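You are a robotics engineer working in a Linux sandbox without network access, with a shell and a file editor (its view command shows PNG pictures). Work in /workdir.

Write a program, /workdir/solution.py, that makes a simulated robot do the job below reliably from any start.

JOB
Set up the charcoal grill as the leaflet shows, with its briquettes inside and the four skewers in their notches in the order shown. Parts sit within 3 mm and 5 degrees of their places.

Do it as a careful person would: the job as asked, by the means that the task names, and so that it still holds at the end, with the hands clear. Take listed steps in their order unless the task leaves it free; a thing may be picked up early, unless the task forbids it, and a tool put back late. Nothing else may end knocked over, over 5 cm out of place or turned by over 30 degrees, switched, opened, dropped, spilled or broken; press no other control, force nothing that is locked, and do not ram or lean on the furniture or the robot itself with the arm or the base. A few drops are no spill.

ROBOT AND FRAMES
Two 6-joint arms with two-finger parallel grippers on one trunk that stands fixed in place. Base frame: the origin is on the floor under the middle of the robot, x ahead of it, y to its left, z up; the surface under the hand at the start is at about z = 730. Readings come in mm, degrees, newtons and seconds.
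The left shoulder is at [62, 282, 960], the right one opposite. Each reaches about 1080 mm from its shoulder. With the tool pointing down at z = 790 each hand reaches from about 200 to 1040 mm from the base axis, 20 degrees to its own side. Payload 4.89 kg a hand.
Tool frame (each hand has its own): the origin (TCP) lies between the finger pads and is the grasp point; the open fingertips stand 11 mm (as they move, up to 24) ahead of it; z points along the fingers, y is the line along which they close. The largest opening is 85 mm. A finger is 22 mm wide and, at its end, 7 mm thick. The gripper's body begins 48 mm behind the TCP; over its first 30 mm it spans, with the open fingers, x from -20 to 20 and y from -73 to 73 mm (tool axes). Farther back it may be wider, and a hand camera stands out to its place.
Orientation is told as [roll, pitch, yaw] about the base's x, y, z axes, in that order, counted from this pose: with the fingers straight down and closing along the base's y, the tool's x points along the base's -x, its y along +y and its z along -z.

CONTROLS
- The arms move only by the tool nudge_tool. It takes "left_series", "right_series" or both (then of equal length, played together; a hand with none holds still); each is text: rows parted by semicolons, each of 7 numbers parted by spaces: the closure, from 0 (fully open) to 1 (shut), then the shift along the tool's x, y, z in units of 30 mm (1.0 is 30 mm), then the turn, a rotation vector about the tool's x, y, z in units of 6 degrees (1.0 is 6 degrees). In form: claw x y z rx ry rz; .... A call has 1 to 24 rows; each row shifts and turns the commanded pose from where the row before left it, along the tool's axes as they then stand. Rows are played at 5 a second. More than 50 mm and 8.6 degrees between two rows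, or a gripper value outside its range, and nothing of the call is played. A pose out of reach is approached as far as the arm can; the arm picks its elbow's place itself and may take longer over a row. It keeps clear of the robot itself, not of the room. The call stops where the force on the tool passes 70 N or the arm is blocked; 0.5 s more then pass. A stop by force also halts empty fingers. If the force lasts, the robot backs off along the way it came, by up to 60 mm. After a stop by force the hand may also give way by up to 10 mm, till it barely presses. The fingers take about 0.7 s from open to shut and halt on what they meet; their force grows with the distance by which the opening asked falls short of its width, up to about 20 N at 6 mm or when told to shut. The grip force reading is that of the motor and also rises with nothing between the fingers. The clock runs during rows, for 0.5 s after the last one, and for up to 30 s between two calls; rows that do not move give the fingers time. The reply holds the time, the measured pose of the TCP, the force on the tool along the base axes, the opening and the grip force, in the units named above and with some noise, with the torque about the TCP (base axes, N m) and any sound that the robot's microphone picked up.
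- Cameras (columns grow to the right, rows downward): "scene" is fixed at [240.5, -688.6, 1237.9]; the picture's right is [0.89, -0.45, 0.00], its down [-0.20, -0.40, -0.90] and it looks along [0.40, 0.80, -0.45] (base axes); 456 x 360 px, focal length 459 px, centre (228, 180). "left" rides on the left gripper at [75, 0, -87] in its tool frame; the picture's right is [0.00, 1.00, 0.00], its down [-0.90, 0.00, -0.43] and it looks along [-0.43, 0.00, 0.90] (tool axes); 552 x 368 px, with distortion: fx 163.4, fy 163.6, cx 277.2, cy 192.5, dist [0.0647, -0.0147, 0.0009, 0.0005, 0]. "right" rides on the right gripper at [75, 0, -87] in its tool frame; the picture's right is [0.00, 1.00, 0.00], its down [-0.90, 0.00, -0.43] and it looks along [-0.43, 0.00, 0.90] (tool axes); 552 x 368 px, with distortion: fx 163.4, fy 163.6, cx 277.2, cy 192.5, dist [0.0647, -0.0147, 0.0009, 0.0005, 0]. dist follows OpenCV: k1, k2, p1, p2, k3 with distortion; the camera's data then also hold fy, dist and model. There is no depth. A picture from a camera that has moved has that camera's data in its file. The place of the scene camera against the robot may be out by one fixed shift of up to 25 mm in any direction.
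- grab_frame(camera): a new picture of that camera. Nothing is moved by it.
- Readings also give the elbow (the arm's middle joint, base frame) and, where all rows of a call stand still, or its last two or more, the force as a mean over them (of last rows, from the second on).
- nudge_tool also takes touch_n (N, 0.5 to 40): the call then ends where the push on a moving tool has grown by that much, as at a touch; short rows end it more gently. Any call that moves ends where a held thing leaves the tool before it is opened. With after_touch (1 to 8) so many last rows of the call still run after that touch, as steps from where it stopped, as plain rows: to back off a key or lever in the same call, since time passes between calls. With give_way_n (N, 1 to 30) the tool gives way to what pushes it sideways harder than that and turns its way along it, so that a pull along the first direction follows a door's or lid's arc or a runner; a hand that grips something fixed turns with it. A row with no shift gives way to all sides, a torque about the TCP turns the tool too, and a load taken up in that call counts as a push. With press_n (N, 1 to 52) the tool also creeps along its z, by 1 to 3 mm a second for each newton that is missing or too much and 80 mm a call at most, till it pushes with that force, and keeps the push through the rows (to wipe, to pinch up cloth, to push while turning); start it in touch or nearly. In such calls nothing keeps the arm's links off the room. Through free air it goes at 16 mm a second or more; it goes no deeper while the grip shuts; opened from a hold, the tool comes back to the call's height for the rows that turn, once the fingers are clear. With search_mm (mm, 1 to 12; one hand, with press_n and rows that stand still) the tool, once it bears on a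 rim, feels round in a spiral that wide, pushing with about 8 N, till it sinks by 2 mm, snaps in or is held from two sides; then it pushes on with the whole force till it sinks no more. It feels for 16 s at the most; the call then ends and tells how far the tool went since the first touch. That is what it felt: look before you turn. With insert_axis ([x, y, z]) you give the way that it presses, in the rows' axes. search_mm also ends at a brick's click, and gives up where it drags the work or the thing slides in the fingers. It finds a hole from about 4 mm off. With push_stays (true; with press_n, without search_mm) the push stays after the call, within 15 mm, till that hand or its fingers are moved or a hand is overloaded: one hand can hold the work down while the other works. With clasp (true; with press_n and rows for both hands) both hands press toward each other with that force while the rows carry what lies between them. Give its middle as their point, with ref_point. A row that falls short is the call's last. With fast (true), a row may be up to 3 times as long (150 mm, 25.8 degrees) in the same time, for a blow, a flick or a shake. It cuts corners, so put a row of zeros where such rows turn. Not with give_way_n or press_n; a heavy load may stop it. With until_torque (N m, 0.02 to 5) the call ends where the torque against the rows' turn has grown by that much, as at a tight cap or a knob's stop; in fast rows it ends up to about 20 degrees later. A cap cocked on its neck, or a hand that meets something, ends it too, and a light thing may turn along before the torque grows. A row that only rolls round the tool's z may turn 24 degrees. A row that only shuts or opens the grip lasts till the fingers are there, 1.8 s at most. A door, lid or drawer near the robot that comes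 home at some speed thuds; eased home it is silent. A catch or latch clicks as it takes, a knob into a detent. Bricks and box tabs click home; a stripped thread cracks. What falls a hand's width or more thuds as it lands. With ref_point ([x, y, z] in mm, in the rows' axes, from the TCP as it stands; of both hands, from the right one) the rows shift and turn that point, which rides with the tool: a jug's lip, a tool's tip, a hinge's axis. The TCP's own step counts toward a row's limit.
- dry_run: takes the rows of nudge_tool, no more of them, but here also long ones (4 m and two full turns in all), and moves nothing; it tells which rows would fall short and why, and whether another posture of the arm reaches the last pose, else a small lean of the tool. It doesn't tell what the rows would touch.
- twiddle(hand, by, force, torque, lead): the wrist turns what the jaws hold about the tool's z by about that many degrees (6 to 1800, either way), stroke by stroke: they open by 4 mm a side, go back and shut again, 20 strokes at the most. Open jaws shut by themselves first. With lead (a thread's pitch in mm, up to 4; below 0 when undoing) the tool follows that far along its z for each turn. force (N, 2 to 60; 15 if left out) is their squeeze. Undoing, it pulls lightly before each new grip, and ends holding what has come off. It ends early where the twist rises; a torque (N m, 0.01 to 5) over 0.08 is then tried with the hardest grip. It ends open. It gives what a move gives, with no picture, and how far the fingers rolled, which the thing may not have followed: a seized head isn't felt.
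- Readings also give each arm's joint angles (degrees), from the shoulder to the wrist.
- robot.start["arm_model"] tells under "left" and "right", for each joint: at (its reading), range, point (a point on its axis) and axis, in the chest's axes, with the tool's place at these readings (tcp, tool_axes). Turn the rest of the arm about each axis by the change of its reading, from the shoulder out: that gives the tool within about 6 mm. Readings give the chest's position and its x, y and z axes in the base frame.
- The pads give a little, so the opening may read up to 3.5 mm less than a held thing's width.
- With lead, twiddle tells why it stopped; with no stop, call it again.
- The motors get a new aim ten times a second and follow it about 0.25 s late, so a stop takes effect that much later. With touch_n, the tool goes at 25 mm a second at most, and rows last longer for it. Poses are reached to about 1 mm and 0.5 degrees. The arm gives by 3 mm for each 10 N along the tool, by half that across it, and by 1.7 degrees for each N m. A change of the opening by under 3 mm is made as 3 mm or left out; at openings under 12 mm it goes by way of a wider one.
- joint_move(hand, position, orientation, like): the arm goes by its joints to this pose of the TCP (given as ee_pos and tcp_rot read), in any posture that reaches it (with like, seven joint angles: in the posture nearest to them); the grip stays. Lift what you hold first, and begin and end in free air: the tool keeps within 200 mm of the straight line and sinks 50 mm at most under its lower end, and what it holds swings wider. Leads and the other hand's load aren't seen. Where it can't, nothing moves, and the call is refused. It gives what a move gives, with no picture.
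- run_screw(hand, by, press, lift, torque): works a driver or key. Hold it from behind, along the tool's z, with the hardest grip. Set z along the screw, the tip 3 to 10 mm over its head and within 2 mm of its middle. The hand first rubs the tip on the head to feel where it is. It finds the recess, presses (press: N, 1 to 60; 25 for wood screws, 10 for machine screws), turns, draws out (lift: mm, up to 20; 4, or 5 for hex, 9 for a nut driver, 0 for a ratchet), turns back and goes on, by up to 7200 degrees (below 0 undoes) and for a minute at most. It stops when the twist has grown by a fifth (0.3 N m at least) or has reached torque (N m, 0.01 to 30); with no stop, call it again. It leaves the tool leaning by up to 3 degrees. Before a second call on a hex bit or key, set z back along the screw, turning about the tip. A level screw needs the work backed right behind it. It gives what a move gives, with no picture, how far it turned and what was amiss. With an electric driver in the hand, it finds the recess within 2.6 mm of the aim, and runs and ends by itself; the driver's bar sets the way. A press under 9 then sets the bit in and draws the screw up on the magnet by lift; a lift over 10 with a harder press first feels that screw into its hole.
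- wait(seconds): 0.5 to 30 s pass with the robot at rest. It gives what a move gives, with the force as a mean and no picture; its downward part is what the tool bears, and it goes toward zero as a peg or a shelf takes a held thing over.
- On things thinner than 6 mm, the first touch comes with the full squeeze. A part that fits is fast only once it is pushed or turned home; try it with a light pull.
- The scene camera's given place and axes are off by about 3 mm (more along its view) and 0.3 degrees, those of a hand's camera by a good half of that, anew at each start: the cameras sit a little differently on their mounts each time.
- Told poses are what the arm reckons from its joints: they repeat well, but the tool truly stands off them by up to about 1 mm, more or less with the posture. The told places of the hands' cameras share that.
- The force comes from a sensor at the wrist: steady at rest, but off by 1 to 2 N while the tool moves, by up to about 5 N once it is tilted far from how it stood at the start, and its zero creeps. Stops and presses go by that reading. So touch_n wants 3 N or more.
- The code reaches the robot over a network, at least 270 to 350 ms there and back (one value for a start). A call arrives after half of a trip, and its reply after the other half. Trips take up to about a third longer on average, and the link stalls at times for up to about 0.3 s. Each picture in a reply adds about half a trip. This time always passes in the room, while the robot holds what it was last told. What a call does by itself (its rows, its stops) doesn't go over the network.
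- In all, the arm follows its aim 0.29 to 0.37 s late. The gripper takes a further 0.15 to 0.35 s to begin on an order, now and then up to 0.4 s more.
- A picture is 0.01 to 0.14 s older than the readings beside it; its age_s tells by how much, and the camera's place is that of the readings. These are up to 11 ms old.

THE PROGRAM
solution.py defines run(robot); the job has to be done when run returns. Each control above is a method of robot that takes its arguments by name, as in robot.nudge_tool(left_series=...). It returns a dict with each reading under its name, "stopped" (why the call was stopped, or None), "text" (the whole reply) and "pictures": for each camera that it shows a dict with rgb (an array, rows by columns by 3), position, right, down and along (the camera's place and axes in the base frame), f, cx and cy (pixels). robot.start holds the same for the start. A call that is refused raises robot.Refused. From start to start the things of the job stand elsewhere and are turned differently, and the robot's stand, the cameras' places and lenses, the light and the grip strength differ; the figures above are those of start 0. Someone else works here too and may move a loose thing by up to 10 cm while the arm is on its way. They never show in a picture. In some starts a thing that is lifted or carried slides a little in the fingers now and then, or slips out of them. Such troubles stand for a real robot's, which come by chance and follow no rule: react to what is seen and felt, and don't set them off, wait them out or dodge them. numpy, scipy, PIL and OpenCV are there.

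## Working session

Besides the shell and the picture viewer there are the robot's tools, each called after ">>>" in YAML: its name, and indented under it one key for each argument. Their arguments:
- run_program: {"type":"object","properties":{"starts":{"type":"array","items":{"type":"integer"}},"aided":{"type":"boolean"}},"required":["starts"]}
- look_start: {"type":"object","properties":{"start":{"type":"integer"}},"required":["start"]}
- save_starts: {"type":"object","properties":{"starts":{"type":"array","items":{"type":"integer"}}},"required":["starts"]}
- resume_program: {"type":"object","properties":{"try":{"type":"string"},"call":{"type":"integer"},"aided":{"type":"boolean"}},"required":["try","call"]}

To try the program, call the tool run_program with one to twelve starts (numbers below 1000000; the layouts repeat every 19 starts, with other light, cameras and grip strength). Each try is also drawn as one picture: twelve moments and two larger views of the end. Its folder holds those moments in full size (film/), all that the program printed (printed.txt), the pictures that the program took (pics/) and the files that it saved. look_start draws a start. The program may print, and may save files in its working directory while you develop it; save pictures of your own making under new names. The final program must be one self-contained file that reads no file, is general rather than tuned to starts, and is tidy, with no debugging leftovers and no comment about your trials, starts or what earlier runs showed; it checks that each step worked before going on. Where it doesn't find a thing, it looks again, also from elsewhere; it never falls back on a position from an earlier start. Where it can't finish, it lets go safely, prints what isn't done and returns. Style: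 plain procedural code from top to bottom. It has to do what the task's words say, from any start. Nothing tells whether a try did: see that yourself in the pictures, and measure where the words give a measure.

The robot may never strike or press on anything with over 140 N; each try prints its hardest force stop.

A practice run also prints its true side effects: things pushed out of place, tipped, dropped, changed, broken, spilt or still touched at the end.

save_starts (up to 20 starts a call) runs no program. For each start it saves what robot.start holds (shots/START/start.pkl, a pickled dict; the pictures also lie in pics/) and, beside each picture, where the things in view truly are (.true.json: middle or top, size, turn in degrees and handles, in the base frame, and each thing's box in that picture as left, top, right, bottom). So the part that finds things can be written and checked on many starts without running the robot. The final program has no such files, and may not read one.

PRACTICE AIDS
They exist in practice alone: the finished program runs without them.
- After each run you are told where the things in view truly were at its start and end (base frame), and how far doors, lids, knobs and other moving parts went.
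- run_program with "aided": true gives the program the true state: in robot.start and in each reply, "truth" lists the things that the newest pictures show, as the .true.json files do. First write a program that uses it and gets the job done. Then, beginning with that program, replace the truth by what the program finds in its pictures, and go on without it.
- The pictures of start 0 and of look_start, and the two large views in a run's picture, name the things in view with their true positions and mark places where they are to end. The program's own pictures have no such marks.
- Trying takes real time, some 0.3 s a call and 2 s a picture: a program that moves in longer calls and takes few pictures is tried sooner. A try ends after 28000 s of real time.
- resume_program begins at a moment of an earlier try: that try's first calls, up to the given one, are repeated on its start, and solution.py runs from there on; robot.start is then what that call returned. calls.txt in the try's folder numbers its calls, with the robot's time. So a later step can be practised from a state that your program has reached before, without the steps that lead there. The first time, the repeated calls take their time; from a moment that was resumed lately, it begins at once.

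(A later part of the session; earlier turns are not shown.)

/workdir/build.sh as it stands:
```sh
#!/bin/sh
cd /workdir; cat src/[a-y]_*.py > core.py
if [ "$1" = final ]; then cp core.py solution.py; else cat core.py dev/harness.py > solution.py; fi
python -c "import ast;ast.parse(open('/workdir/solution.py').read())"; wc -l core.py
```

```bash
cd /workdir && cat src/f_motion.py src/g_task.py
```

```text
# ---------------------------------------------------------------- moving the arms

TRAVEL_CLEARANCE = 128.0


def balls_along(start, end, radius, count):
    return np.c_[np.linspace(start, end, count), np.full(count, radius)]


def gripper_balls(opening):
    y, tip = opening / 2, -finger_reach(opening)
    finger = np.vstack([balls_along((x, y + 3.8, tip + 3.8), (x, y + 3.8, tip + 38), 4.0, 8) for x in (-7.5, -2.5, 2.5, 7.5)]
                       + [balls_along((x, y + 7, tip + 18), (x, y + 8, tip + 38), 6.0, 4) for x in (-5, 5)]
                       + [balls_along((x, y + 8, tip + 44), (x, y + 25, tip + 52), 8.0, 4) for x in (-7, 7)]
                       + [balls_along((x, y + 8, tip + 46), (x, 14, 78), 9.0, 5) for x in (-11, 11)]
                       + [balls_along((0, y + 22, tip + 58), (0, 55, 78), 15.0, 3)])
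    body = np.vstack([balls_along((0, 0, 90), (0, 0, 190), 42.0, 5),
                      [[-75, 0, 90, 22], [-80, 0, 104, 32], [-50, 0, 110, 25], [42, 0, 110, 25]]])
    return np.vstack([finger, finger * [1, -1, 1, 1], body])


def posture(hand, frame):
    """The arm with its elbow up: heading, roll of the last joint, distance from shoulder to wrist, and its links as balls."""
    side, up = SIDE[hand], frame[:3, 2]
    foot, wrist = np.array([60, 420 * side, 960]), frame[:3, 3] + 242 * up
    span = wrist - foot
    heading = np.arctan2(span[1], span[0]) + side * np.arcsin(min(134 / np.hypot(*span[:2]), 1))
    ahead, left = np.array([np.cos(heading), np.sin(heading), 0]), np.array([-np.sin(heading), np.cos(heading), 0])
    link = unit(np.cross(left, up))
    bend = wrist - 100 * link
    forward, upward = (bend - foot) @ ahead, bend[2] - foot[2]
    stretch = np.hypot(forward, upward)
    rise = np.arctan2(upward, forward) + np.arccos(min((425 ** 2 + stretch ** 2 - 392 ** 2) / (850 * stretch), 1))
    elbow = foot + 425 * (np.cos(rise) * ahead + [0, 0, np.sin(rise)]) - 7 * side * left
    outer = bend + 127 * side * left
    links = np.vstack([balls_along(elbow, outer, 60.0, 7), balls_along(outer, bend, 58.0, 3), balls_along(bend, wrist, 56.0, 3)])
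    roll = np.arctan2(frame[:3, 0] @ np.cross(up, link), frame[:3, 0] @ link)
    return np.degrees(heading), np.degrees(roll), stretch, links


def room_solids():
    """Table, side wall, back wall, the shelf on it, and the counter to the right."""
    front, back, right, left = state['table']
    return [box(front, back, right, left, 0, TABLE), box(-500, back, left, left + 200, 0, 2000),
            box(back, back + 200, -1000, left, 0, 2000), box(front + 500, back, right + 130, left, 1235, 1265),
            box(front - 100, back, -1000, right, 0, 900)]


def freedom(hand, frame, opening, obstacles, load=()):
    """How much room the arm has at a pose, in mm at the fingers; negative if it can't be there. load: corners, in the hand's frame."""
    _, roll, stretch, links = posture(hand, frame)
    limits = min((808 - stretch) / 4, (171 - abs(roll)) / 2)
    if limits < 0:
        return limits
    fingers = gripper_balls(opening)
    fingers = np.vstack([fingers, np.c_[np.reshape(load, (-1, 3)), np.zeros(len(load))]])
    fingers[:, :3] = carried(frame, fingers[:, :3])
    return min(limits, (clearance(links, obstacles) - 10) / 4, clearance(fingers, obstacles))


def travel_pose(frame, opening, load=()):
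    """The pose, raised or lowered until the hand and its load pass over everything on the table."""
    fingers = gripper_balls(opening)
    lowest = min((carried(frame, fingers[:, :3])[:, 2] - fingers[:, 3]).min(), carried(frame, np.reshape(load, (-1, 3)))[:, 2].min(initial=9999))
    return raised(frame, TABLE + TRAVEL_CLEARANCE - lowest)


def coordinates(hand, frame):
    """Position, lean and turn of a pose; the turn is counted so that the last joint stays within its range."""
    axis = np.cross([0, 0, 1], frame[:3, 2])
    lean = unit(axis) * np.degrees(np.arctan2(np.linalg.norm(axis), frame[2, 2]))
    turn = yaw_of(nudged(np.eye(4), [0, 0, 0, *-lean]) @ frame)
    heading, roll = posture(hand, frame)[:2]
    return np.r_[frame[:3, 3], lean[:2], turn + 360 * round((heading + roll - turn) / 360)]


def pose_at(values):
    return nudged(pose(*values[:3]), [0, 0, 0, *values[3:5], 0]) @ pose(yaw=values[5])


def path(first, last, step=42.0):
    """Poses between two sets of coordinates, one for each row, starting and ending gently."""
    span = last - first
    count = int(np.ceil(1.3 * max(np.linalg.norm(span[:3]) / step, (np.linalg.norm(span[3:5]) + abs(span[5])) / 8, 0.5)))
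    shares = np.arange(1, count + 1) / count
    return [pose_at(first + span * share) for share in shares - 0.045 * np.sin(2 * np.pi * shares)]


def read_pose(hand):
    roll, pitch, yaw = state['reply'][hand + '_tcp_rot']
    return pose(*state['reply'][hand + '_ee_pos'], yaw, pitch, roll)


def width(hand):
    return state['reply'][hand + '_grip_width']


def play(hand, frames, still=2, **options):
    """Takes the hand through the poses, one a row. Returns why it stopped short, or None."""
    changes = [change_between(a, b) for a, b in zip([state['aim'][hand], *frames], frames)] + [np.zeros(6)] * still
    closure = 1 - state['opening'][hand] / FULL_OPENING
    rows = [' '.join('%.5f' % value for value in (closure, *change * [-1, 1, -1, -1, 1, -1] / [30, 30, 30, 6, 6, 6]))
            for change in changes]
    for first in range(0, len(rows), 24):
        state['reply'] = state['robot'].nudge_tool(**{hand + '_series': '; '.join(rows[first:first + 24])}, **options)
        if state['reply']['stopped']:
            state['aim'][hand] = read_pose(hand)
            return state['reply']['stopped']
    state['aim'][hand] = frames[-1] if frames else state['aim'][hand]
    return None


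def move(hand, goal, step=42.0, **options):
    return play(hand, path(coordinates(hand, state['aim'][hand]), coordinates(hand, goal), step), **options)


def set_opening(hand, opening):
    state['opening'][hand] = opening
    play(hand, [], still=4)


def travel(hand, goal, load=()):
    """Goes to the goal at the higher of the two heights, by the way that leaves enough room."""
    first, last = coordinates(hand, state['aim'][hand]), coordinates(hand, goal)
    top = max(first[2], last[2], *(travel_pose(frame, width(hand), load)[2, 3] for frame in (state['aim'][hand], goal)))
    start, end = np.r_[first[:2], top, first[3:]], np.r_[last[:2], top, last[3:]]
    middle = [state['table'][0] + 230, state['table'][3] - 450 + 120 * SIDE[hand], top]
    ways = [[end], [np.r_[start[:3], end[3:]], end], [np.r_[end[:3], start[3:]], end],
            [np.r_[middle, start[3:]], np.r_[middle, end[3:]], end]]
    obstacles = room_solids() + solids_of(thing for thing in state['things'] if thing['name'] == 'leaflet')
    best, best_room = None, -np.inf
    for way in ways:
        stops = [first, start, *way, last]
        frames = [frame for a, b in zip(stops, stops[1:]) if np.abs(b - a).max() > 0.01 for frame in path(a, b)]
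        room = min((freedom(hand, frame, width(hand), obstacles, load) for frame in frames), default=0)
        if room > best_room + 0.5:
            best, best_room = frames, room
        if room > 8:
            break
    stopped = play(hand, best)
    if stopped:
        raise Trouble('the %s arm was stopped on its way' % hand)


def look(hand):
    picture = state['robot'].grab_frame(camera=hand)['pictures'][hand]
    state['aim'][hand] = told_camera(picture) @ inverse(state['told mount'][hand])
    return make_view(hand, picture, state['aim'][hand], width(hand))


def told_camera(picture):
    camera = pose(*picture['position'])
    camera[:3, :3] = Rotation.from_matrix(np.transpose([picture['right'], picture['down'], picture['along']])).as_matrix()
    return camera


def take_turn(hand):
    """Parks the other arm, high and out of the way."""
    for other in SIDE:
        if other != hand and state['parked'] != other:
            park(other)
            state['parked'] = other


def park(hand):
    front, _, _, left = state['table']
    y = min(left - 220, 480) if hand == 'left' else -400
    if state['aim'][hand][0, 3] > front + 300:
        travel(hand, pose(front + 200, y - 80 * SIDE[hand], 930))
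    travel(hand, pose(345, y, 1080))


# ---------------------------------------------------------------- learning the room

def measure_table():
    """Calibrates both cameras and finds the table's front edge and the wall at its left."""
    views = []
    for hand in SIDE:
        first = state['robot'].start['pictures'][hand]
        x, y, z = state['aim'][hand][:3, 3]
        own = [make_view(hand, first, state['aim'][hand], width(hand))]
        move(hand, pose(500, y, max(z, 1020)))
        own.append(look(hand))
        state['mount'][hand], found = calibrate_camera(own)
        state['white'][hand] = np.mean([view['table'][1:] for view in own], 0)
        if found < 0.7:
            raise Trouble('the %s camera does not show its fingers' % hand)
        views += [dict(view, camera=view['where'] @ state['mount'][hand]) for view in own]
    xs, ys = np.arange(200, 760, CELL), np.arange(-200, 900, CELL)
    edges = plan_view(views, (200, 760, -200, 900), TABLE, KINDS['pan'])[..., 0]
    front = farthest_line(xs, np.percentile(edges[ys < 500], 25, axis=0))
    left = farthest_line(ys, np.percentile(-edges[:, xs > front + 20], 30, axis=1) * (ys > 450))
    state['table'] = front, front + TABLE_DEPTH, left - TABLE_WIDTH, left


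def farthest_line(positions, strengths):
    if strengths.max() < 0.15:
        raise Trouble('the edges of the table do not show')
    last = np.flatnonzero(strengths > 0.6 * strengths.max())[-1]
    return positions[np.argmax(strengths * (np.abs(positions - positions[last]) < 10))]


def survey(shift=0.0):
    """Pictures of the whole table."""
    front, _, _, left = state['table']
    views = []
    for hand, lanes in (('right', (left - 790, left - 590)), ('left', (left - 400, left - 195))):
        take_turn(hand)
        for lane, order in zip(lanes, (1, -1)):
            for x, pitch in [(130, 0), (280, 0), (415, -15)][::order]:
                travel(hand, pose(front + x - shift, lane - shift, 920, pitch=pitch))
                views.append(look(hand))
    return views


def whole_table():
    front, _, right, left = state['table']
    return front + 15, front + 620, right + 20, left - 20


def find_everything():
    wanted = [name for name, count in COUNTS.items() for _ in range(count)]
    for shift in (0, 60):
        views = survey(shift)
        for name in list(wanted):
            frame = find(name, views, whole_table(), state['things'])
            if frame is not None:
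                wanted.remove(name)
                members = {'full rack': [('rack', np.eye(4))] + WALL_SLOTS, 'leaflet foot': [('leaflet', np.eye(4))]}
                state['things'] += [{'name': member, 'pose': frame @ offset, 'place': None}
                                    for member, offset in members.get(name, [(name, np.eye(4))])]
        if not wanted:
            return views
    raise Trouble('not found: ' + ', '.join(wanted))


def the(name):
    return next(thing for thing in state['things'] if thing['name'] == name)


def others_than(*left_out):
    return [thing for thing in state['things'] if not any(thing is each for each in left_out)]


# ---------------------------------------------------------------- planning a grasp

# Where on the part along its x, the hand's turn, the part's width there, the height of the fingertips, the opening.
GRASPS = {
    'pan': [(0, turn, 76, 7.0, 85) for turn in (0, 180)],
    'grate': [(0, turn, 74.2, 7.2, 85) for turn in (0, 180)],
    'briquette': [(0, turn, 56, 6.8, 72) for turn in (0, 180)] + [(0, turn, 27, 3.5, 43) for turn in (90, -90)],
    'short wall': [(0, turn, 10, 50, 26) for turn in (0, 180)],
    'long wall': [(0, turn, 10, 50, 26) for turn in (0, 180)],
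    'rail': [(0, turn, 3.8, 8.0, 22) for turn in (0, 180)],
    **{name: [(-78, 180, 4, -6, 22), (77, 0, 4, -6, 22)] for name in SKEWERS},
}
# Each kind's places in the base's frame, and how far above them it first comes near its guides.
PLACES = {
    'pan': ([pose(0, 0, 18.4)], 4.6),
    'grate': ([pose(0, 0, 30.7)], 5.4),
    'briquette': ([pose(x * 31.3, 0, 39.7) for x in (-2, 2, -1, 1, 0)], 9.8),
    'short wall': ([pose(x, 0, 18.4, 90) for x in (-100.1, 100.1)], 71.0),
    'long wall': ([pose(0, y, 18.4) for y in (-50, 50)], 71.0),
    'rail': ([pose(0, y, 89.3) for y in (-50, 50)], 13.2),
    **{name: ([pose(66 - 44 * index, 0, 97.3, -90)], 12.2) for index, name in enumerate(SKEWERS)},
}


def grips(name):
    """The ways to hold a part: the hand's pose on it, leaning about the closing line, with the pinch between the pads."""
    for rank, (x, turn, across, lowest, opening) in enumerate(GRASPS[name]):
        for lean in (0, -8, 8, -16, 16, -24, 24, -32, 32, -40, 40):
            pinch = pose(x, 0, lowest + 4 + 11 * abs(np.sin(np.radians(lean))), turn, lean)
            yield {'hand pose': pinch @ pose(z=finger_reach(across) - 4), 'pinch': pinch, 'across': across, 'opening': opening,
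                   'cost': abs(lean) / 8 + (rank if name in SKEWERS else 0)}


def room_at(hand, frame, opening, things, load=()):
    """The least room on the way down to a pose."""
    obstacles = room_solids() + solids_of(neighbours(things, frame, 450))
    top = travel_pose(frame, opening, load)[2, 3] - frame[2, 3]
    room = np.inf
    for height in (0, top, *np.arange(12, top, 25)):
        room = min(room, freedom(hand, raised(frame, height), opening, obstacles))
        if room < 0:
            break
    return room


def plan_transfer(thing, targets):
    """The best hand, grip and target for bringing a thing to one of the targets, or None."""
    model, options = KINDS[thing['name']], []
    for hand in SIDE:
        for grip in grips(thing['name']):
            pick = thing['pose'] @ grip['hand pose']
            _, roll, stretch, _ = posture(hand, pick)
            cost = grip['cost'] + stretch / 400 + 0.4 * (hand == state['parked']) + abs(roll) / 300
            options.append((cost, hand, grip, pick, roll))
    best = None
    for cost, hand, grip, pick, roll in sorted(options, key=lambda option: option[0]):
        if best and cost >= best['cost']:
            break
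        room = room_at(hand, pick, grip['opening'], state['things'])
        if room < 0.5:
            continue
        load = carried(inverse(grip['hand pose']), model['hull']['corners'])
        for index, target in enumerate(targets):
            for turn in model['turns']:
                put = target @ turn @ grip['hand pose']
                total = cost + 4 / room + abs(posture(hand, put)[1] - roll) / 200 + index / 50
                if best and total >= best['cost']:
                    continue
                room_there = room_at(hand, put, min(grip['across'] + 12, grip['opening']), others_than(thing), load)
                if room_there > 0.5 and (not best or total + 2 / room_there < best['cost']):
                    best = dict(grip, hand=hand, index=index, turn=turn, load=load, cost=total + 2 / room_there)
    return best


def free_spots(thing):
    """Poses on the bare table where the thing can be put down to be taken anew, the nearest first."""
    front, _, right, left = state['table']
    obstacles, spots = solids_of(others_than(thing)), []
    radius = np.linalg.norm(KINDS[thing['name']]['corners'][:, :2], axis=1).max() + 35
    for x in np.arange(front + radius, front + 460, 30):
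        for y in np.arange(right + 150, left - 190, 30):
            if clearance(np.array([[x, y, TABLE + 10, radius]]), obstacles) > 0:
                spots.append(pose(x, y, TABLE))
    spots.sort(key=lambda spot: np.linalg.norm(spot[:2, 3] - thing['pose'][:2, 3]))
    return [spot @ pose(yaw=yaw) for spot in spots[:6] for yaw in (0, 45, 90, 135)]


# ---------------------------------------------------------------- taking and placing

def shows(edges, colour):
    return edges > 0.5 and colour > 0.35


def sight(thing, view, slack=(6, 6, 1, 0.3, 0.3, 4)):
    """Brings a thing's pose up to date from a view; False if it doesn't show where it was."""
    frame, edges, colour = judge(thing['name'], thing['pose'], [view], others_than(thing), slack)
    if shows(edges, colour):
        thing['pose'] = frame
        for each in state['things']:
            if each['place'] is not None and thing['name'] == 'base':
                each['pose'] = frame @ each['place']
    return shows(edges, colour)


def find_again(thing, hand):
    """Looks for a thing round its last place, then all over the table."""
    x, y = thing['pose'][:2, 3]
    front, _, right, left = state['table']
    views = []
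    for dx, pitch in ((-60, 0), (90, 0)):
        travel(hand, pose(np.clip(x + dx, front + 100, front + 430), np.clip(y, right + 150, left - 195), 920, pitch=pitch - 15 * (x + dx > front + 430)))
        views.append(look(hand))
    frame = find(thing['name'], views, (x - 140, x + 140, y - 140, y + 140), others_than(thing))
    if frame is None:
        frame = find(thing['name'], survey(), whole_table(), others_than(thing))
    if frame is None:
        raise Trouble('the %s is lost' % thing['name'])
    thing['pose'] = frame


def pick_up(thing, plan):
    """Takes the thing and lifts it. False if it wasn't where the plan had it, or didn't come."""
    hand, name = plan['hand'], thing['name']
    take_turn(hand)
    planned = thing['pose']
    state['opening'][hand] = plan['opening']
    travel(hand, travel_pose(planned @ plan['hand pose'], plan['opening']))
    top = carried(planned, KINDS[name]['corners'])[:, 2].max()
    above = top + 10 - (planned @ plan['pinch'])[2, 3] + 12
    for stage in range(2):
        if not sight(thing, look(hand)):
            find_again(thing, hand)
            return False
        if np.abs(change_between(planned, thing['pose'])).max() > 8:
            return False
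        grasp = thing['pose'] @ plan['hand pose']
        if stage == 0 and move(hand, raised(grasp, above), 25):
            return False
    move(hand, raised(grasp, above), still=0)
    if move(hand, grasp, 4, touch_n=6):
        return False
    set_opening(hand, 0)
    if not holding(plan):
        set_opening(hand, plan['opening'])
        return False
    plan['held'] = inverse(plan['hand pose'])
    move(hand, raised(grasp, 25), 6, still=0)
    move(hand, travel_pose(grasp, plan['across'], plan['load']), 25)
    return True


def holding(plan):
    return max(plan['across'] - 5, 0.8) < width(plan['hand']) < plan['across'] + 3


def sight_in_hand(thing, plan, view):
    """Measures how the thing sits in the fingers."""
    frame, edges = fit(thing['name'], plan['held'], [dict(view, camera=view['mount'])], (7, 1, 7, 1.5, 7, 1.5), pivot=plan['pinch'])
    if edges > 0.45:
        plan['held'] = frame
    thing['pose'] = view['where'] @ plan['held']
    return edges > 0.45


def put_down(thing, plan, anchor, place, entry):
    """Brings the held thing to its place, given in the anchor's frame, and lets go. False if it was lost on the way."""
    hand = plan['hand']

    def goal():
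        return (anchor['pose'] if anchor else np.eye(4)) @ place @ inverse(plan['held'])

    sight_in_hand(thing, plan, look(hand))
    travel(hand, travel_pose(goal(), plan['across'], plan['load']), plan['load'])
    for attempt in range(5):
        for stage in range(2):
            view = look(hand)
            if not holding(plan):
                return False
            sight_in_hand(thing, plan, view)
            if anchor and not sight(anchor, view, (4, 4, 1, 0.3, 0.3, 2)):
                raise Trouble('the base does not show')
            level = max(state['aim'][hand][2, 3] - goal()[2, 3], entry + 5)
            move(hand, raised(goal(), level), still=1)
            if stage == 0:
                move(hand, raised(goal(), entry + 5), 5, touch_n=6)
        levels = [*np.arange(entry + 3.5, max(entry - 8, 3), -1.5), *np.arange(entry - 8, 3, -4.5), *np.arange(3, -2.1, -1)]
        play(hand, [raised(goal(), level) for level in levels], still=0, touch_n=5 + 3 * attempt)
        short = (read_pose(hand) @ plan['held'])[2, 3] - (goal() @ plan['held'])[2, 3]
        if short < 2.0:
            break
        move(hand, raised(state['aim'][hand], entry + 6 - short), 8)
    thing['pose'] = goal() @ plan['held']
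    set_opening(hand, min(plan['across'] + 12, plan['opening']))
    move(hand, raised(state['aim'][hand], 25), 8, still=0)
    move(hand, travel_pose(state['aim'][hand], plan['opening']), 25)
    return True


def install(name):
    """Puts one more part of a kind into the grill."""
    base, (places, entry) = the('base'), PLACES[name]
    for attempt in range(10):
        loose = [thing for thing in state['things'] if thing['name'] == name and thing['place'] is None]
        filled = [thing['place'] for thing in state['things'] if thing['name'] == name and thing['place'] is not None]
        free = [place for place in places if all(np.linalg.norm(place[:3, 3] - other[:3, 3]) > 10 for other in filled)]
        thing = min(loose, key=lambda thing: np.linalg.norm(thing['pose'][:2, 3] - base['pose'][:2, 3]))
        plan, anchor = plan_transfer(thing, [base['pose'] @ place for place in free]), base
        if plan is None:
            free, anchor = free_spots(thing), None
            plan = plan_transfer(thing, free)
        if plan is None:
            raise Trouble('the %s cannot be reached' % name)
        if not pick_up(thing, plan):
            continue
        place = free[plan['index']] @ plan['turn']
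        if not put_down(thing, plan, anchor, place, entry if anchor else 3):
            set_opening(plan['hand'], plan['opening'])
            find_again(thing, plan['hand'])
            continue
        view = look(plan['hand'])
        if anchor:
            sight(base, view, (3, 3, 1, 0.3, 0.3, 2))
            thing['pose'] = base['pose'] @ place
            seen = sight(thing, view, (4, 4, 3, 3, 3, 4))
            error = change_between(base['pose'] @ place, thing['pose'])
            thing['place'] = place
            return
    raise Trouble('the %s would not go in' % name)


STEPS = ['pan', 'grate'] + ['briquette'] * 5 + ['short wall'] * 2 + ['long wall'] * 2 + ['rail'] * 2 + list(SKEWERS)


class Trouble(Exception):
    pass


def run(robot):
    state.update(robot=robot, reply=robot.start, things=[], white={}, parked=None,
                 opening={hand: FULL_OPENING for hand in SIDE}, mount={hand: CAMERA_MOUNT for hand in SIDE})
    state['aim'] = {hand: read_pose(hand) for hand in SIDE}
    state['told mount'] = {hand: inverse(read_pose(hand)) @ told_camera(robot.start['pictures'][hand]) for hand in SIDE}
    try:
        measure_table()
        find_everything()
        base = the('base')
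        if base['pose'][1, 0] < 0:
            base['pose'] = base['pose'] @ pose(yaw=180)
        for name in STEPS:
            install(name)
        take_turn(state['parked'])
    except Trouble as trouble:
        print('Not done:', trouble)
```

```bash
cd /workdir && cat dev/harness.py dev/data.py dev/lab.py dev/cache.py t.py; cat mont.py
```

```text
# ======== development harness
import pickle as _pk, traceback as _tb, time as _tm
np.set_printoptions(precision=1, suppress=True, linewidth=200)
_LOG, _TXT = [], []
_NAMES = {'grill base':'base','ash pan':'pan','fire grate':'grate','charcoal briquette':'briquette','long clay wall':'long wall','short clay wall':'short wall','notched rail':'rail','tomato skewer':'tomato','shallot skewer':'shallot','garlic skewer':'garlic','pepper skewer':'pepper'}
def _say(*a): _TXT.append('[%d %.0fs] ' % (len(_LOG), state.get('reply', {}).get('time_s', 0)) + ' '.join(str(x) for x in a))
def _p(f): return np.r_[f[:3, 3], Rotation.from_matrix(f[:3, :3]).as_euler('xyz', degrees=True)]
def _true(name, frame):
    T = [t for t in (state.get('_truth') or []) if _NAMES.get(t['name']) == name]
    if not T: return ''
    c = KINDS[name]['corners']; c = carried(frame, (c.min(0) + c.max(0)) / 2); t = min(T, key=lambda t: np.linalg.norm(t['centre'] - c))
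    return 'ERR %s %.1f tilt %s/%.1f' % (c - t['centre'], (yaw_of(frame) - t['yaw'] - 90 * (name in SKEWERS) + 90) % 180 - 90, t['tilt'], np.degrees(np.arccos(min(1, abs(frame[2, 2])))))
class _Recorder:
    def __init__(self, robot): self.r = robot; self.start = robot.start; self.Refused = robot.Refused
    def __getattr__(self, method):
        def call(**kw):
            r = getattr(self.r, method)(**kw); _LOG.append((method, kw, _pack(r)))
            if method == 'grab_frame': state['_truth'] = r.get('truth')
            else:
                h = 'left' if 'left_series' in kw else 'right'; o = {k: v for k, v in kw.items() if 'series' not in k}
                if r['stopped'] or o or 'sound' in r['text'].lower() or 'hear' in r['text'].lower():
                    _say('   call', h, o, r[h + '_ee_pos'], 'F', r[h + '_force'], 'w', r[h + '_grip_width'], r['stopped'], [l for l in r['text'].split('\n') if 'sound' in l.lower() or 'hear' in l.lower()])
            return r
        return call
def _pack(r):
    r = dict(r); r['pictures'] = {k: dict(p, rgb=cv2.imencode('.png', p['rgb'])[1]) for k, p in (r.get('pictures') or {}).items()}; return r
def _wrap(name, before=None, after=None):
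    f = globals().get(name)
    if f is None: return
    def g(*a, **k):
        if before: before(*a, **k)
        r = f(*a, **k)
        if after: after(r, *a, **k)
        return r
    globals()[name] = g
def _hooks():
    _wrap('install', lambda n, *a: _say('==== install', n))
    _wrap('measure_table', None, lambda r: _say('table', state['table'], [change_between(CAMERA_MOUNT, m) for m in state['mount'].values()]))
    _wrap('find', None, lambda r, n, *a, **k: _say('find', n, None if r is None else _p(r)))
    _wrap('find_again', lambda t, *a, **k: _say('!! FIND AGAIN', t['name']))
    _wrap('plan_transfer', None, lambda r, t, T, *a, **k: _say('plan', t['name'], _p(t['pose']), len(T), r and (r['hand'], _p(r['pinch']), r['index'], round(r['cost'], 1))))
    _wrap('judge', None, lambda r, n, g, V, *a, **k: len(V) == 1 and _say('  judge', n, 'd', change_between(g, r[0]), '%.2f %.2f' % r[1:3], _true(n, r[0])))
    _wrap('fit', None, lambda r, n, g, V, *a, **k: V[0]['camera'] is V[0]['mount'] and _say('  held ', n, 'd', change_between(g, r[0]), '%.2f' % r[1], 'w', width(V[0]['hand']), _true(n, V[0]['where'] @ r[0])))
    _wrap('look', lambda h: state.update(_aim=state['aim'][h]), lambda r, h: _say(' look', h, _p(r['where']), 'vs aim', change_between(state['_aim'], r['where']), 'vs reading', change_between(read_pose(h), r['where'])[:3]))
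    _wrap('pick_up', None, lambda r, *a: _say(' pick ->', r))
    _wrap('put_down', None, lambda r, *a: _say(' put ->', r))
_core_run = run
def run(robot):
    _hooks(); t = _tm.time()
    try: _core_run(_Recorder(robot))
    except Exception: _say(_tb.format_exc()); print(_tb.format_exc()[-600:])
    _say('real time %.0f cpu %.0f' % (_tm.time() - t, _tm.process_time()))
    _pk.dump(dict(start=_pack(robot.start), log=_LOG), open('log.pkl', 'wb')); open('log.txt', 'w').write('\n'.join(_TXT) + '\n')
import pickle, glob, cv2, numpy as np
def survey(L):
    f=glob.glob('/workdir/runs/00[56]_start%d/log.pkl'%(95+L))[0]; d=pickle.load(open(f,'rb'))
    T={}
    for e in d['log']:
        e['pic']['rgb']=cv2.imdecode(e['pic']['rgb'],1)
        for t in e['truth'] or []:
            if not any(u['name']==t['name'] and np.linalg.norm(np.subtract(u['centre'],t['centre']))<5 for u in T.values()): T[len(T)]=t
    d['truth']=list(T.values()); return d
import sys, glob, time, os
sys.path[:0]=['/workdir','/workdir/dev']
from data import *
from mont import mont
for f in sorted(glob.glob('/workdir/src/[a-y]_*.py')): exec(compile(open(f).read(),f,'exec'))
np.set_printoptions(precision=2,suppress=True,linewidth=160)
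NAMES={'grill base':'base','ash pan':'pan','fire grate':'grate','charcoal briquette':'briquette','long clay wall':'long wall','short clay wall':'short wall','notched rail':'rail','tomato skewer':'tomato','shallot skewer':'shallot','garlic skewer':'garlic','pepper skewer':'pepper'}
def tpose(t):
    n=NAMES.get(t['name'],t['name']); x,y,z=t['centre']
    if n in('tomato','shallot','garlic','pepper'): return n,pose(x,y,z,t['yaw']+90)
    return n,pose(x,y,t['foot_top_z'][0],t['yaw'])
def overlay(view,items,scale=2,g=0.7,crop=True,mask=False):
    im=cv2.resize((255*(np.clip(view['image'],0,255)[...,::-1]/255.)**g).astype(np.uint8),None,fx=scale,fy=scale,interpolation=cv2.INTER_CUBIC); Q=[]
    for k,(n,f) in enumerate(items):
        tc=inverse(view['camera'])@f; P,_=visible_edges(KINDS[n]['solids'] if isinstance(n,str) else n,inverse(tc)[:3,3],0.012/scale*2)
        q=np.round((project(view['lens'],carried(tc,P))+.5)*scale-.5).astype(int); ok=(q[:,0]>=0)&(q[:,0]<im.shape[1])&(q[:,1]>=0)&(q[:,1]<im.shape[0])
        im[q[ok,1],q[ok,0]]=[(0,255,0),(255,0,255),(0,255,255),(255,255,0)][k%4]; Q.append(q[ok])
    if mask:
        m=cv2.resize(view['free'],im.shape[1::-1])>0.5; im[m^cv2.erode(m.astype(np.uint8),np.ones((3,3))).astype(bool)]=(0,0,255)
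    if crop and Q and len(np.vstack(Q)):
        Q=np.vstack(Q); lo=np.maximum(Q.min(0)-20,0); hi=Q.max(0)+20; im=im[lo[1]:hi[1],lo[0]:hi[0]]
    return im
def survey_views(L,calib=True):
    d=survey(L); state.update(mount={h:CAMERA_MOUNT for h in SIDE},white={}); info={}
    mk=lambda e:dict(make_view(e['hand'],e['pic'],e['H'],85),tag=e['tag'])
    for h in SIDE:
        V=[mk(e) for e in d['log'] if e['hand']==h]
        state['white'][h]=np.median([v['table'][1:] for v in V],0)
        if calib: state['mount'][h],info[h]=calibrate_camera(V[1:])
    d['views']=[mk(e) for e in d['log']]; d['info']=info; return d
from dev.lab import *
def all_truth(d):
    T=[tpose(t) for t in d['truth']]; T=[(n,p) for n,p in T if n not in('garlic','pepper')]
    g=lambda n:[p for m,p in T if m==n]
    to,sh=g('tomato')[0],g('shallot')[0]; mid=to.copy(); mid[:3,3]=(to[:3,3]+sh[:3,3])/2
    T+=[('pepper',mid),('garlic',mid@pose(y=-124)),('tray',pose(z=-28)@mid@pose(y=-31,yaw=90))]
    lw=min(g('long wall'),key=lambda p:p[0,3]); T.append(('full rack',raised(lw,-8)))
    return T
def blockers_of(T,skip): return [s for k,(n,p) in enumerate(T) if k!=skip for s in placed(p,KINDS[n]['solids'])]
from dev.cache import *
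for L in map(int,sys.argv[1:]):
    d=survey(L); F,W=d['F']+(50 if L==3 else 0),d['W']; T=all_truth(d)
    state.update(table=(F,F+714,W-968,W),parked='right',things=[dict(name=n.replace('full ',''),pose=p,place=None) for n,p in T])
    lf=[(872,80),(837,64),(889,149),(1031,166),(862,181),(939,23),(971,144),(922,145),(815,108),(833,132),(944,176),(815,187),(838,219),(931,75),(827,167),(926,355),(979,230),(966,152),(980,238)][L]
    state['things'].append(dict(name='leaflet',pose=pose(*lf,730),place=None)); base=the('base')
    if base['pose'][1,0]<0: base['pose']=base['pose']@pose(yaw=180)
    s='';t0=time.time()
    for name in STEPS:
        places,_=PLACES[name]
        for k in range(2):
            loose = [thing for thing in state['things'] if thing['name'] == name and thing['place'] is None]
            filled = [thing['place'] for thing in state['things'] if thing['name'] == name and thing['place'] is not None]
            free = [place for place in places if all(np.linalg.norm(place[:3, 3] - other[:3, 3]) > 10 for other in filled)]
            thing = min(loose, key=lambda thing: np.linalg.norm(thing['pose'][:2, 3] - base['pose'][:2, 3])) if k==0 else thing
            p=plan_transfer(thing,[base['pose']@q for q in free]); tag=''
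            if p is None:
                sp=free_spots(thing); p=plan_transfer(thing,sp); tag='RELAY'
                if p: thing['pose']=sp[p['index']]@p['turn']
            if p is None: s+=' %s:NONE%s'%(name,thing['pose'][:2,3]); thing['place']=free[0]; break
            e=Rotation.from_matrix(p['pinch'][:3,:3]).as_euler('xyz',degrees=True); s+=' %s%s:%s%+d/%.0f'%(tag,name[:2],p['hand'][0],round(e[1]),p['cost'])+('t' if p['pinch'][0,3]>50 else '')
            state['parked']='left' if p['hand']=='right' else 'right'
            if not tag: thing['place']=free[p['index']]@p['turn']; thing['pose']=base['pose']@thing['place']; break
    print(L,s,'%.0fs'%(time.time()-t0),flush=True)
import sys,cv2,numpy as np
def mont(files,out,cols,s=1.0,labels=None):
    ims=[cv2.imread(f) if isinstance(f,str) else f for f in files]
    ims=[cv2.resize(i,None,fx=s,fy=s,interpolation=cv2.INTER_CUBIC if s>1 else cv2.INTER_AREA) for i in ims]
    h=max(i.shape[0] for i in ims); w=max(i.shape[1] for i in ims)
    rows=(len(ims)+cols-1)//cols
    M=np.zeros((rows*h,cols*w,3),np.uint8)
    for k,i in enumerate(ims):
        i=i.copy()
        if i.ndim==2: i=cv2.cvtColor(i,cv2.COLOR_GRAY2BGR)
        if labels: cv2.putText(i,str(labels[k]),(4,16),0,0.55,(0,255,255),1,cv2.LINE_AA)
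        M[k//cols*h:k//cols*h+i.shape[0],k%cols*w:k%cols*w+i.shape[1]]=i
    cv2.imwrite(out,M)
if __name__=='__main__':
    import os
    mont(sys.argv[4:],sys.argv[1],int(sys.argv[2]),float(sys.argv[3]),[os.path.basename(f) for f in sys.argv[4:]])
```

```bash
cd /workdir && sed -i 's/^def survey(L)/def load_survey(L)/' dev/data.py && sed -i 's/d=survey(L)/d=load_survey(L)/' dev/lab.py t.py && cp t.py dev/plantest.py && export OMP_NUM_THREADS=1 OPENBLAS_NUM_THREADS=1 && (timeout 500 python t.py 0 1 2 3 4 5 6 7 8 9 > tmp/p1.txt 2>&1 & timeout 500 python t.py 10 11 12 13 14 15 16 17 18 > tmp/p2.txt 2>&1; wait); cat tmp/p1.txt tmp/p2.txt
```

```text
0  pa:l+0/2 gr:l-8/4 br:l+0/3 br:l+0/4 br:l+0/3 br:l+0/3 br:l+16/6 sh:l+0/3 sh:l+0/3 lo:l+0/3 lo:l+0/3 ra:r+0/4 ra:r+0/3 to:l+0/5 sh:l+0/4 ga:r+0/6t pe:l+0/4 5s
1  pa:l+0/2 gr:l+0/2 br:l+0/3 br:l+0/4 br:l+0/3 RELAYbr:l-8/5 br:l+0/3 br:l+32/8 sh:l+0/3 sh:l+0/3 lo:l+0/3 lo:l+0/3 ra:l+0/3 ra:l+0/3 to:r+0/6t sh:l+0/5 ga:r+0/6t pe:l+0/4 6s
2  pa:l+0/2 gr:l-16/5 br:l+0/2 br:l+0/3 br:l-8/4 br:l-24/6 br:l-24/7 sh:l+0/3 sh:l+0/3 lo:l+0/3 lo:l+0/3 ra:l+0/3 ra:r+0/4 to:r+0/5 sh:l+0/5 ga:l+0/4 pe:l+0/4 5s
3  pa:l+0/3 gr:l+0/3 br:l+0/3 br:l-8/5 br:l+0/3 br:l+24/7 RELAYbr:l-32/7 br:l-8/5 sh:l+0/3 sh:l+0/3 lo:l+0/3 lo:l+0/3 ra:r+0/4 rail:NONE[ 974. -144.] to:r+0/4 sh:r+0/4 ga:r+0/6t pe:r+0/4 5s
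4  pa:l+0/2 gr:l+0/2 br:l+0/3 br:l+0/3 br:l+0/3 br:l+16/5 RELAYbr:l-32/7 br:l+0/3 sh:l+0/3 sh:l+0/3 lo:l+0/3 lo:l+0/3 ra:l+0/4 ra:r+0/4 to:r+0/4 sh:r+0/4 ga:l+0/6 pe:r+0/4 6s
5  pa:l+16/5 gr:l+0/3 br:l+0/3 br:l+0/3 RELAYbr:l-16/5 br:l+0/3 br:l+40/8 RELAYbr:l-32/7 br:l+0/3 sh:l+0/3 sh:l+0/3 lo:l+0/3 lo:l+0/3 ra:l+0/4 ra:r+0/4 to:r+0/3 sh:r+0/3 ga:r+0/4 pe:r+0/3 7s
6  pa:l+0/3 gr:l+0/3 br:l+0/3 br:l+0/3 br:l-8/4 RELAYbr:l+24/6 br:l+0/3 br:l+40/9 sh:l+0/3 sh:l+0/3 lo:l+0/3 lo:l+0/3 ra:l+0/3 ra:r+0/4 to:l+0/6t sh:r+0/5 ga:l+0/5 pe:l+0/4 7s
7  pa:l+0/2 gr:l+0/3 br:l+0/3 br:l+0/3 RELAYbr:l+32/7 br:l+0/3 br:l-16/6 br:l+40/11 sh:l+0/3 sh:l+0/3 lo:l+0/3 lo:l+0/3 ra:l-8/7 ra:r+0/4 to:r+0/4 sh:r+0/4 ga:l+0/7 pe:r+0/4 6s
8  pa:l+0/2 gr:l+0/2 br:l+0/2 br:l+0/3 br:l-24/6 br:l-32/7 br:l-16/5 sh:l+0/3 sh:l+0/3 lo:l+0/3 lo:l+0/3 ra:l+0/3 ra:l+0/3 to:l+0/4 sh:l+0/3 ga:l+0/4 pe:r+0/4 6s
9  pa:l+0/2 gr:l+0/2 br:l+0/3 br:l+0/3 br:l+0/3 br:l+0/3 br:l-32/7 sh:l+0/3 sh:l+0/3 lo:l+0/3 lo:l+0/3 ra:l+0/3 ra:r+0/4 to:r+0/3 sh:r+0/3 ga:r+0/3 pe:r+0/3 5s
10  pa:l+0/2 gr:l+0/3 br:l-8/5 br:l+0/3 br:l-8/5 RELAYbr:l+32/8 br:l+0/3 br:l-40/11 sh:l+0/3 sh:l+0/3 lo:l+0/3 lo:l+0/3 ra:r+0/3 ra:r+0/3 to:r+0/5t sh:r+0/3 ga:l+0/5 pe:r+0/4 5s
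11  pa:l+0/2 gr:l+0/3 br:l+0/3 br:l-8/4 br:l-8/4 br:l-16/5 RELAYbr:l-32/6 br:l+0/3 sh:l+0/3 sh:l+0/3 lo:l+0/3 lo:l+0/3 ra:l+0/3 ra:l+0/3 to:r+0/4 sh:r+0/3 ga:l+0/5 pe:r+0/4 6s
12  pa:l+0/2 gr:l+0/3 br:l+0/2 br:l+8/4 br:l+0/3 br:l-8/4 br:l-16/6 sh:l+0/3 sh:l+0/3 lo:l+0/3 lo:l+0/3 ra:l+0/3 ra:l+0/3 to:r+0/4 sh:r+0/4 ga:r+0/4 pe:r+0/4 4s
13  pa:l-8/4 grate:NONE[659. 463.] br:l+0/2 br:l+0/3 br:l+0/3 br:l+0/3 br:l+32/8 sh:l+0/3 sh:l+0/3 lo:l+0/3 lo:l+0/3 ra:r+0/4 ra:r+0/3 to:r+0/3 sh:r+0/4 ga:l+0/5 pe:r+0/4 4s
14  pa:l+0/2 gr:l+0/2 br:l+0/3 br:l+0/3 br:l+0/3 RELAYbr:l-16/4 br:l+0/2 br:l-8/4 sh:l+0/3 sh:l+0/3 lo:l+0/3 lo:l+0/3 ra:l+0/3 ra:l+0/3 to:r+0/5t sh:l+0/5 ga:r+0/6t pe:l+0/4 6s
15  pa:l+0/3 gr:l+0/3 br:l+0/3 br:l+0/3 br:l-16/5 br:l+24/7 RELAYbr:l-16/5 br:l+0/3 sh:l+0/3 sh:l+0/3 lo:l+0/3 lo:l+0/3 ra:l+0/3 ra:r+0/4 to:r+16/5 sh:r+0/4 ga:r+0/4 pe:r+0/4 5s
16  pa:l+0/3 gr:l+0/3 br:l+0/3 br:l+0/4 br:l+32/7 br:l+24/6 br:l-24/8 sh:l+0/3 sh:l+0/3 lo:l+0/3 lo:l+0/3 ra:r+0/4 rail:NONE[ 958. -159.] to:r+0/5 sh:l+0/4 ga:r+0/6t pe:l+0/5 5s
17  pa:l+0/3 grate:NONE[803. 499.] br:l+0/3 br:l+0/2 br:l+0/4 br:l+0/3 br:l+0/3 sh:l+0/3 sh:l+0/3 lo:l+0/3 lo:l+0/3 ra:r+0/4 ra:r+0/3 to:r+0/5 sh:r+0/4 ga:l+0/5 pe:l+0/4 4s
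18  pa:l+0/3 gr:l+0/3 br:l+0/2 br:l+0/4 br:l+24/6 br:l-16/6 RELAYbr:l+40/8 br:l+0/3 sh:l+0/3 sh:l+0/3 lo:l+0/3 lo:l+0/3 ra:l+0/3 ra:r+0/4 to:r+0/3 sh:r+0/4 ga:r+0/3 pe:r+0/4 6s
```

View /workdir/start0/pics/000_scene.png

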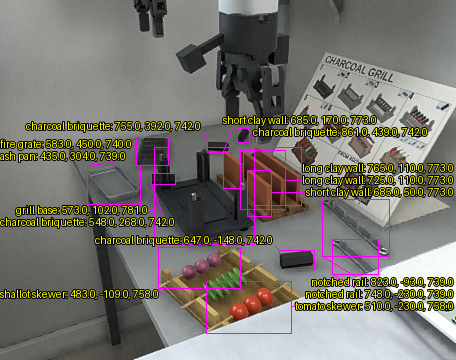

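```bash
cd /workdir && ./build.sh
```

```text
1021 core.py
```

>>> run_program:
  starts: [0]
  aided: true

```text
start 0: the program ran to its end; ended at 821 s after 421 calls; force stops 0; side effects: gr long1 is still touched; picture: runs/007_start0/film.png
truly, at the start (base frame, mm): grill base middle [573.0, 102.0, 781.0], turned -92.0 degrees; ash pan middle [435.0, 304.0, 739.0], turned 95.0 degrees; fire grate middle [583.0, 450.0, 740.0], turned 67.0 degrees; charcoal briquette middle [647.0, -148.0, 742.0], turned 74.0 degrees; charcoal briquette middle [755.0, 392.0, 742.0], turned 50.0 degrees; charcoal briquette middle [861.0, 439.0, 742.0], turned 138.0 degrees; charcoal briquette middle [791.0, 266.0, 742.0], turned 122.0 degrees; charcoal briquette middle [548.0, 268.0, 742.0], turned -115.0 degrees; long clay wall middle [725.0, 110.0, 773.0], turned -90.0 degrees; short clay wall middle [685.0, 170.0, 773.0], turned -90.0 degrees; long clay wall middle [765.0, 110.0, 773.0], turned -90.0 degrees; short clay wall middle [685.0, 50.0, 773.0], turned -90.0 degrees; notched rail middle [823.0, -93.0, 739.0], turned -97.0 degrees; notched rail middle [748.0, -230.0, 739.0], turned -94.0 degrees; tomato skewer middle [510.0, -230.0, 758.0], turned -77.0 degrees; shallot skewer middle [483.0, -109.0, 758.0], turned -77.0 degrees
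truly, at the end (base frame, mm): grill base middle [573.0, 102.0, 781.0], turned -92.0 degrees; ash pan middle [573.0, 102.0, 759.0], turned 88.0 degrees; fire grate middle [572.0, 100.0, 772.0], turned 88.0 degrees; charcoal briquette middle [571.0, 35.0, 784.0], turned 88.0 degrees; charcoal briquette middle [575.0, 132.0, 784.0], turned 88.0 degrees; charcoal briquette middle [573.0, 101.0, 784.0], turned 88.0 degrees; charcoal briquette middle [572.0, 70.0, 784.0], turned 88.0 degrees; charcoal briquette middle [574.0, 163.0, 784.0], turned -93.0 degrees; long clay wall middle [623.0, 100.0, 785.0], turned -92.0 degrees; short clay wall middle [569.0, 3.0, 785.0], turned 178.0 degrees; long clay wall middle [523.0, 104.0, 893.0], turned -92.0 degrees; short clay wall middle [576.0, 202.0, 785.0], turned -2.0 degrees; notched rail middle [823.0, -93.0, 739.0], turned -97.0 degrees; notched rail middle [748.0, -230.0, 739.0], turned -94.0 degrees; tomato skewer middle [510.0, -230.0, 758.0], turned -77.0 degrees; shallot skewer middle [483.0, -109.0, 758.0], turned -77.0 degrees
Not done: the base does not show
```

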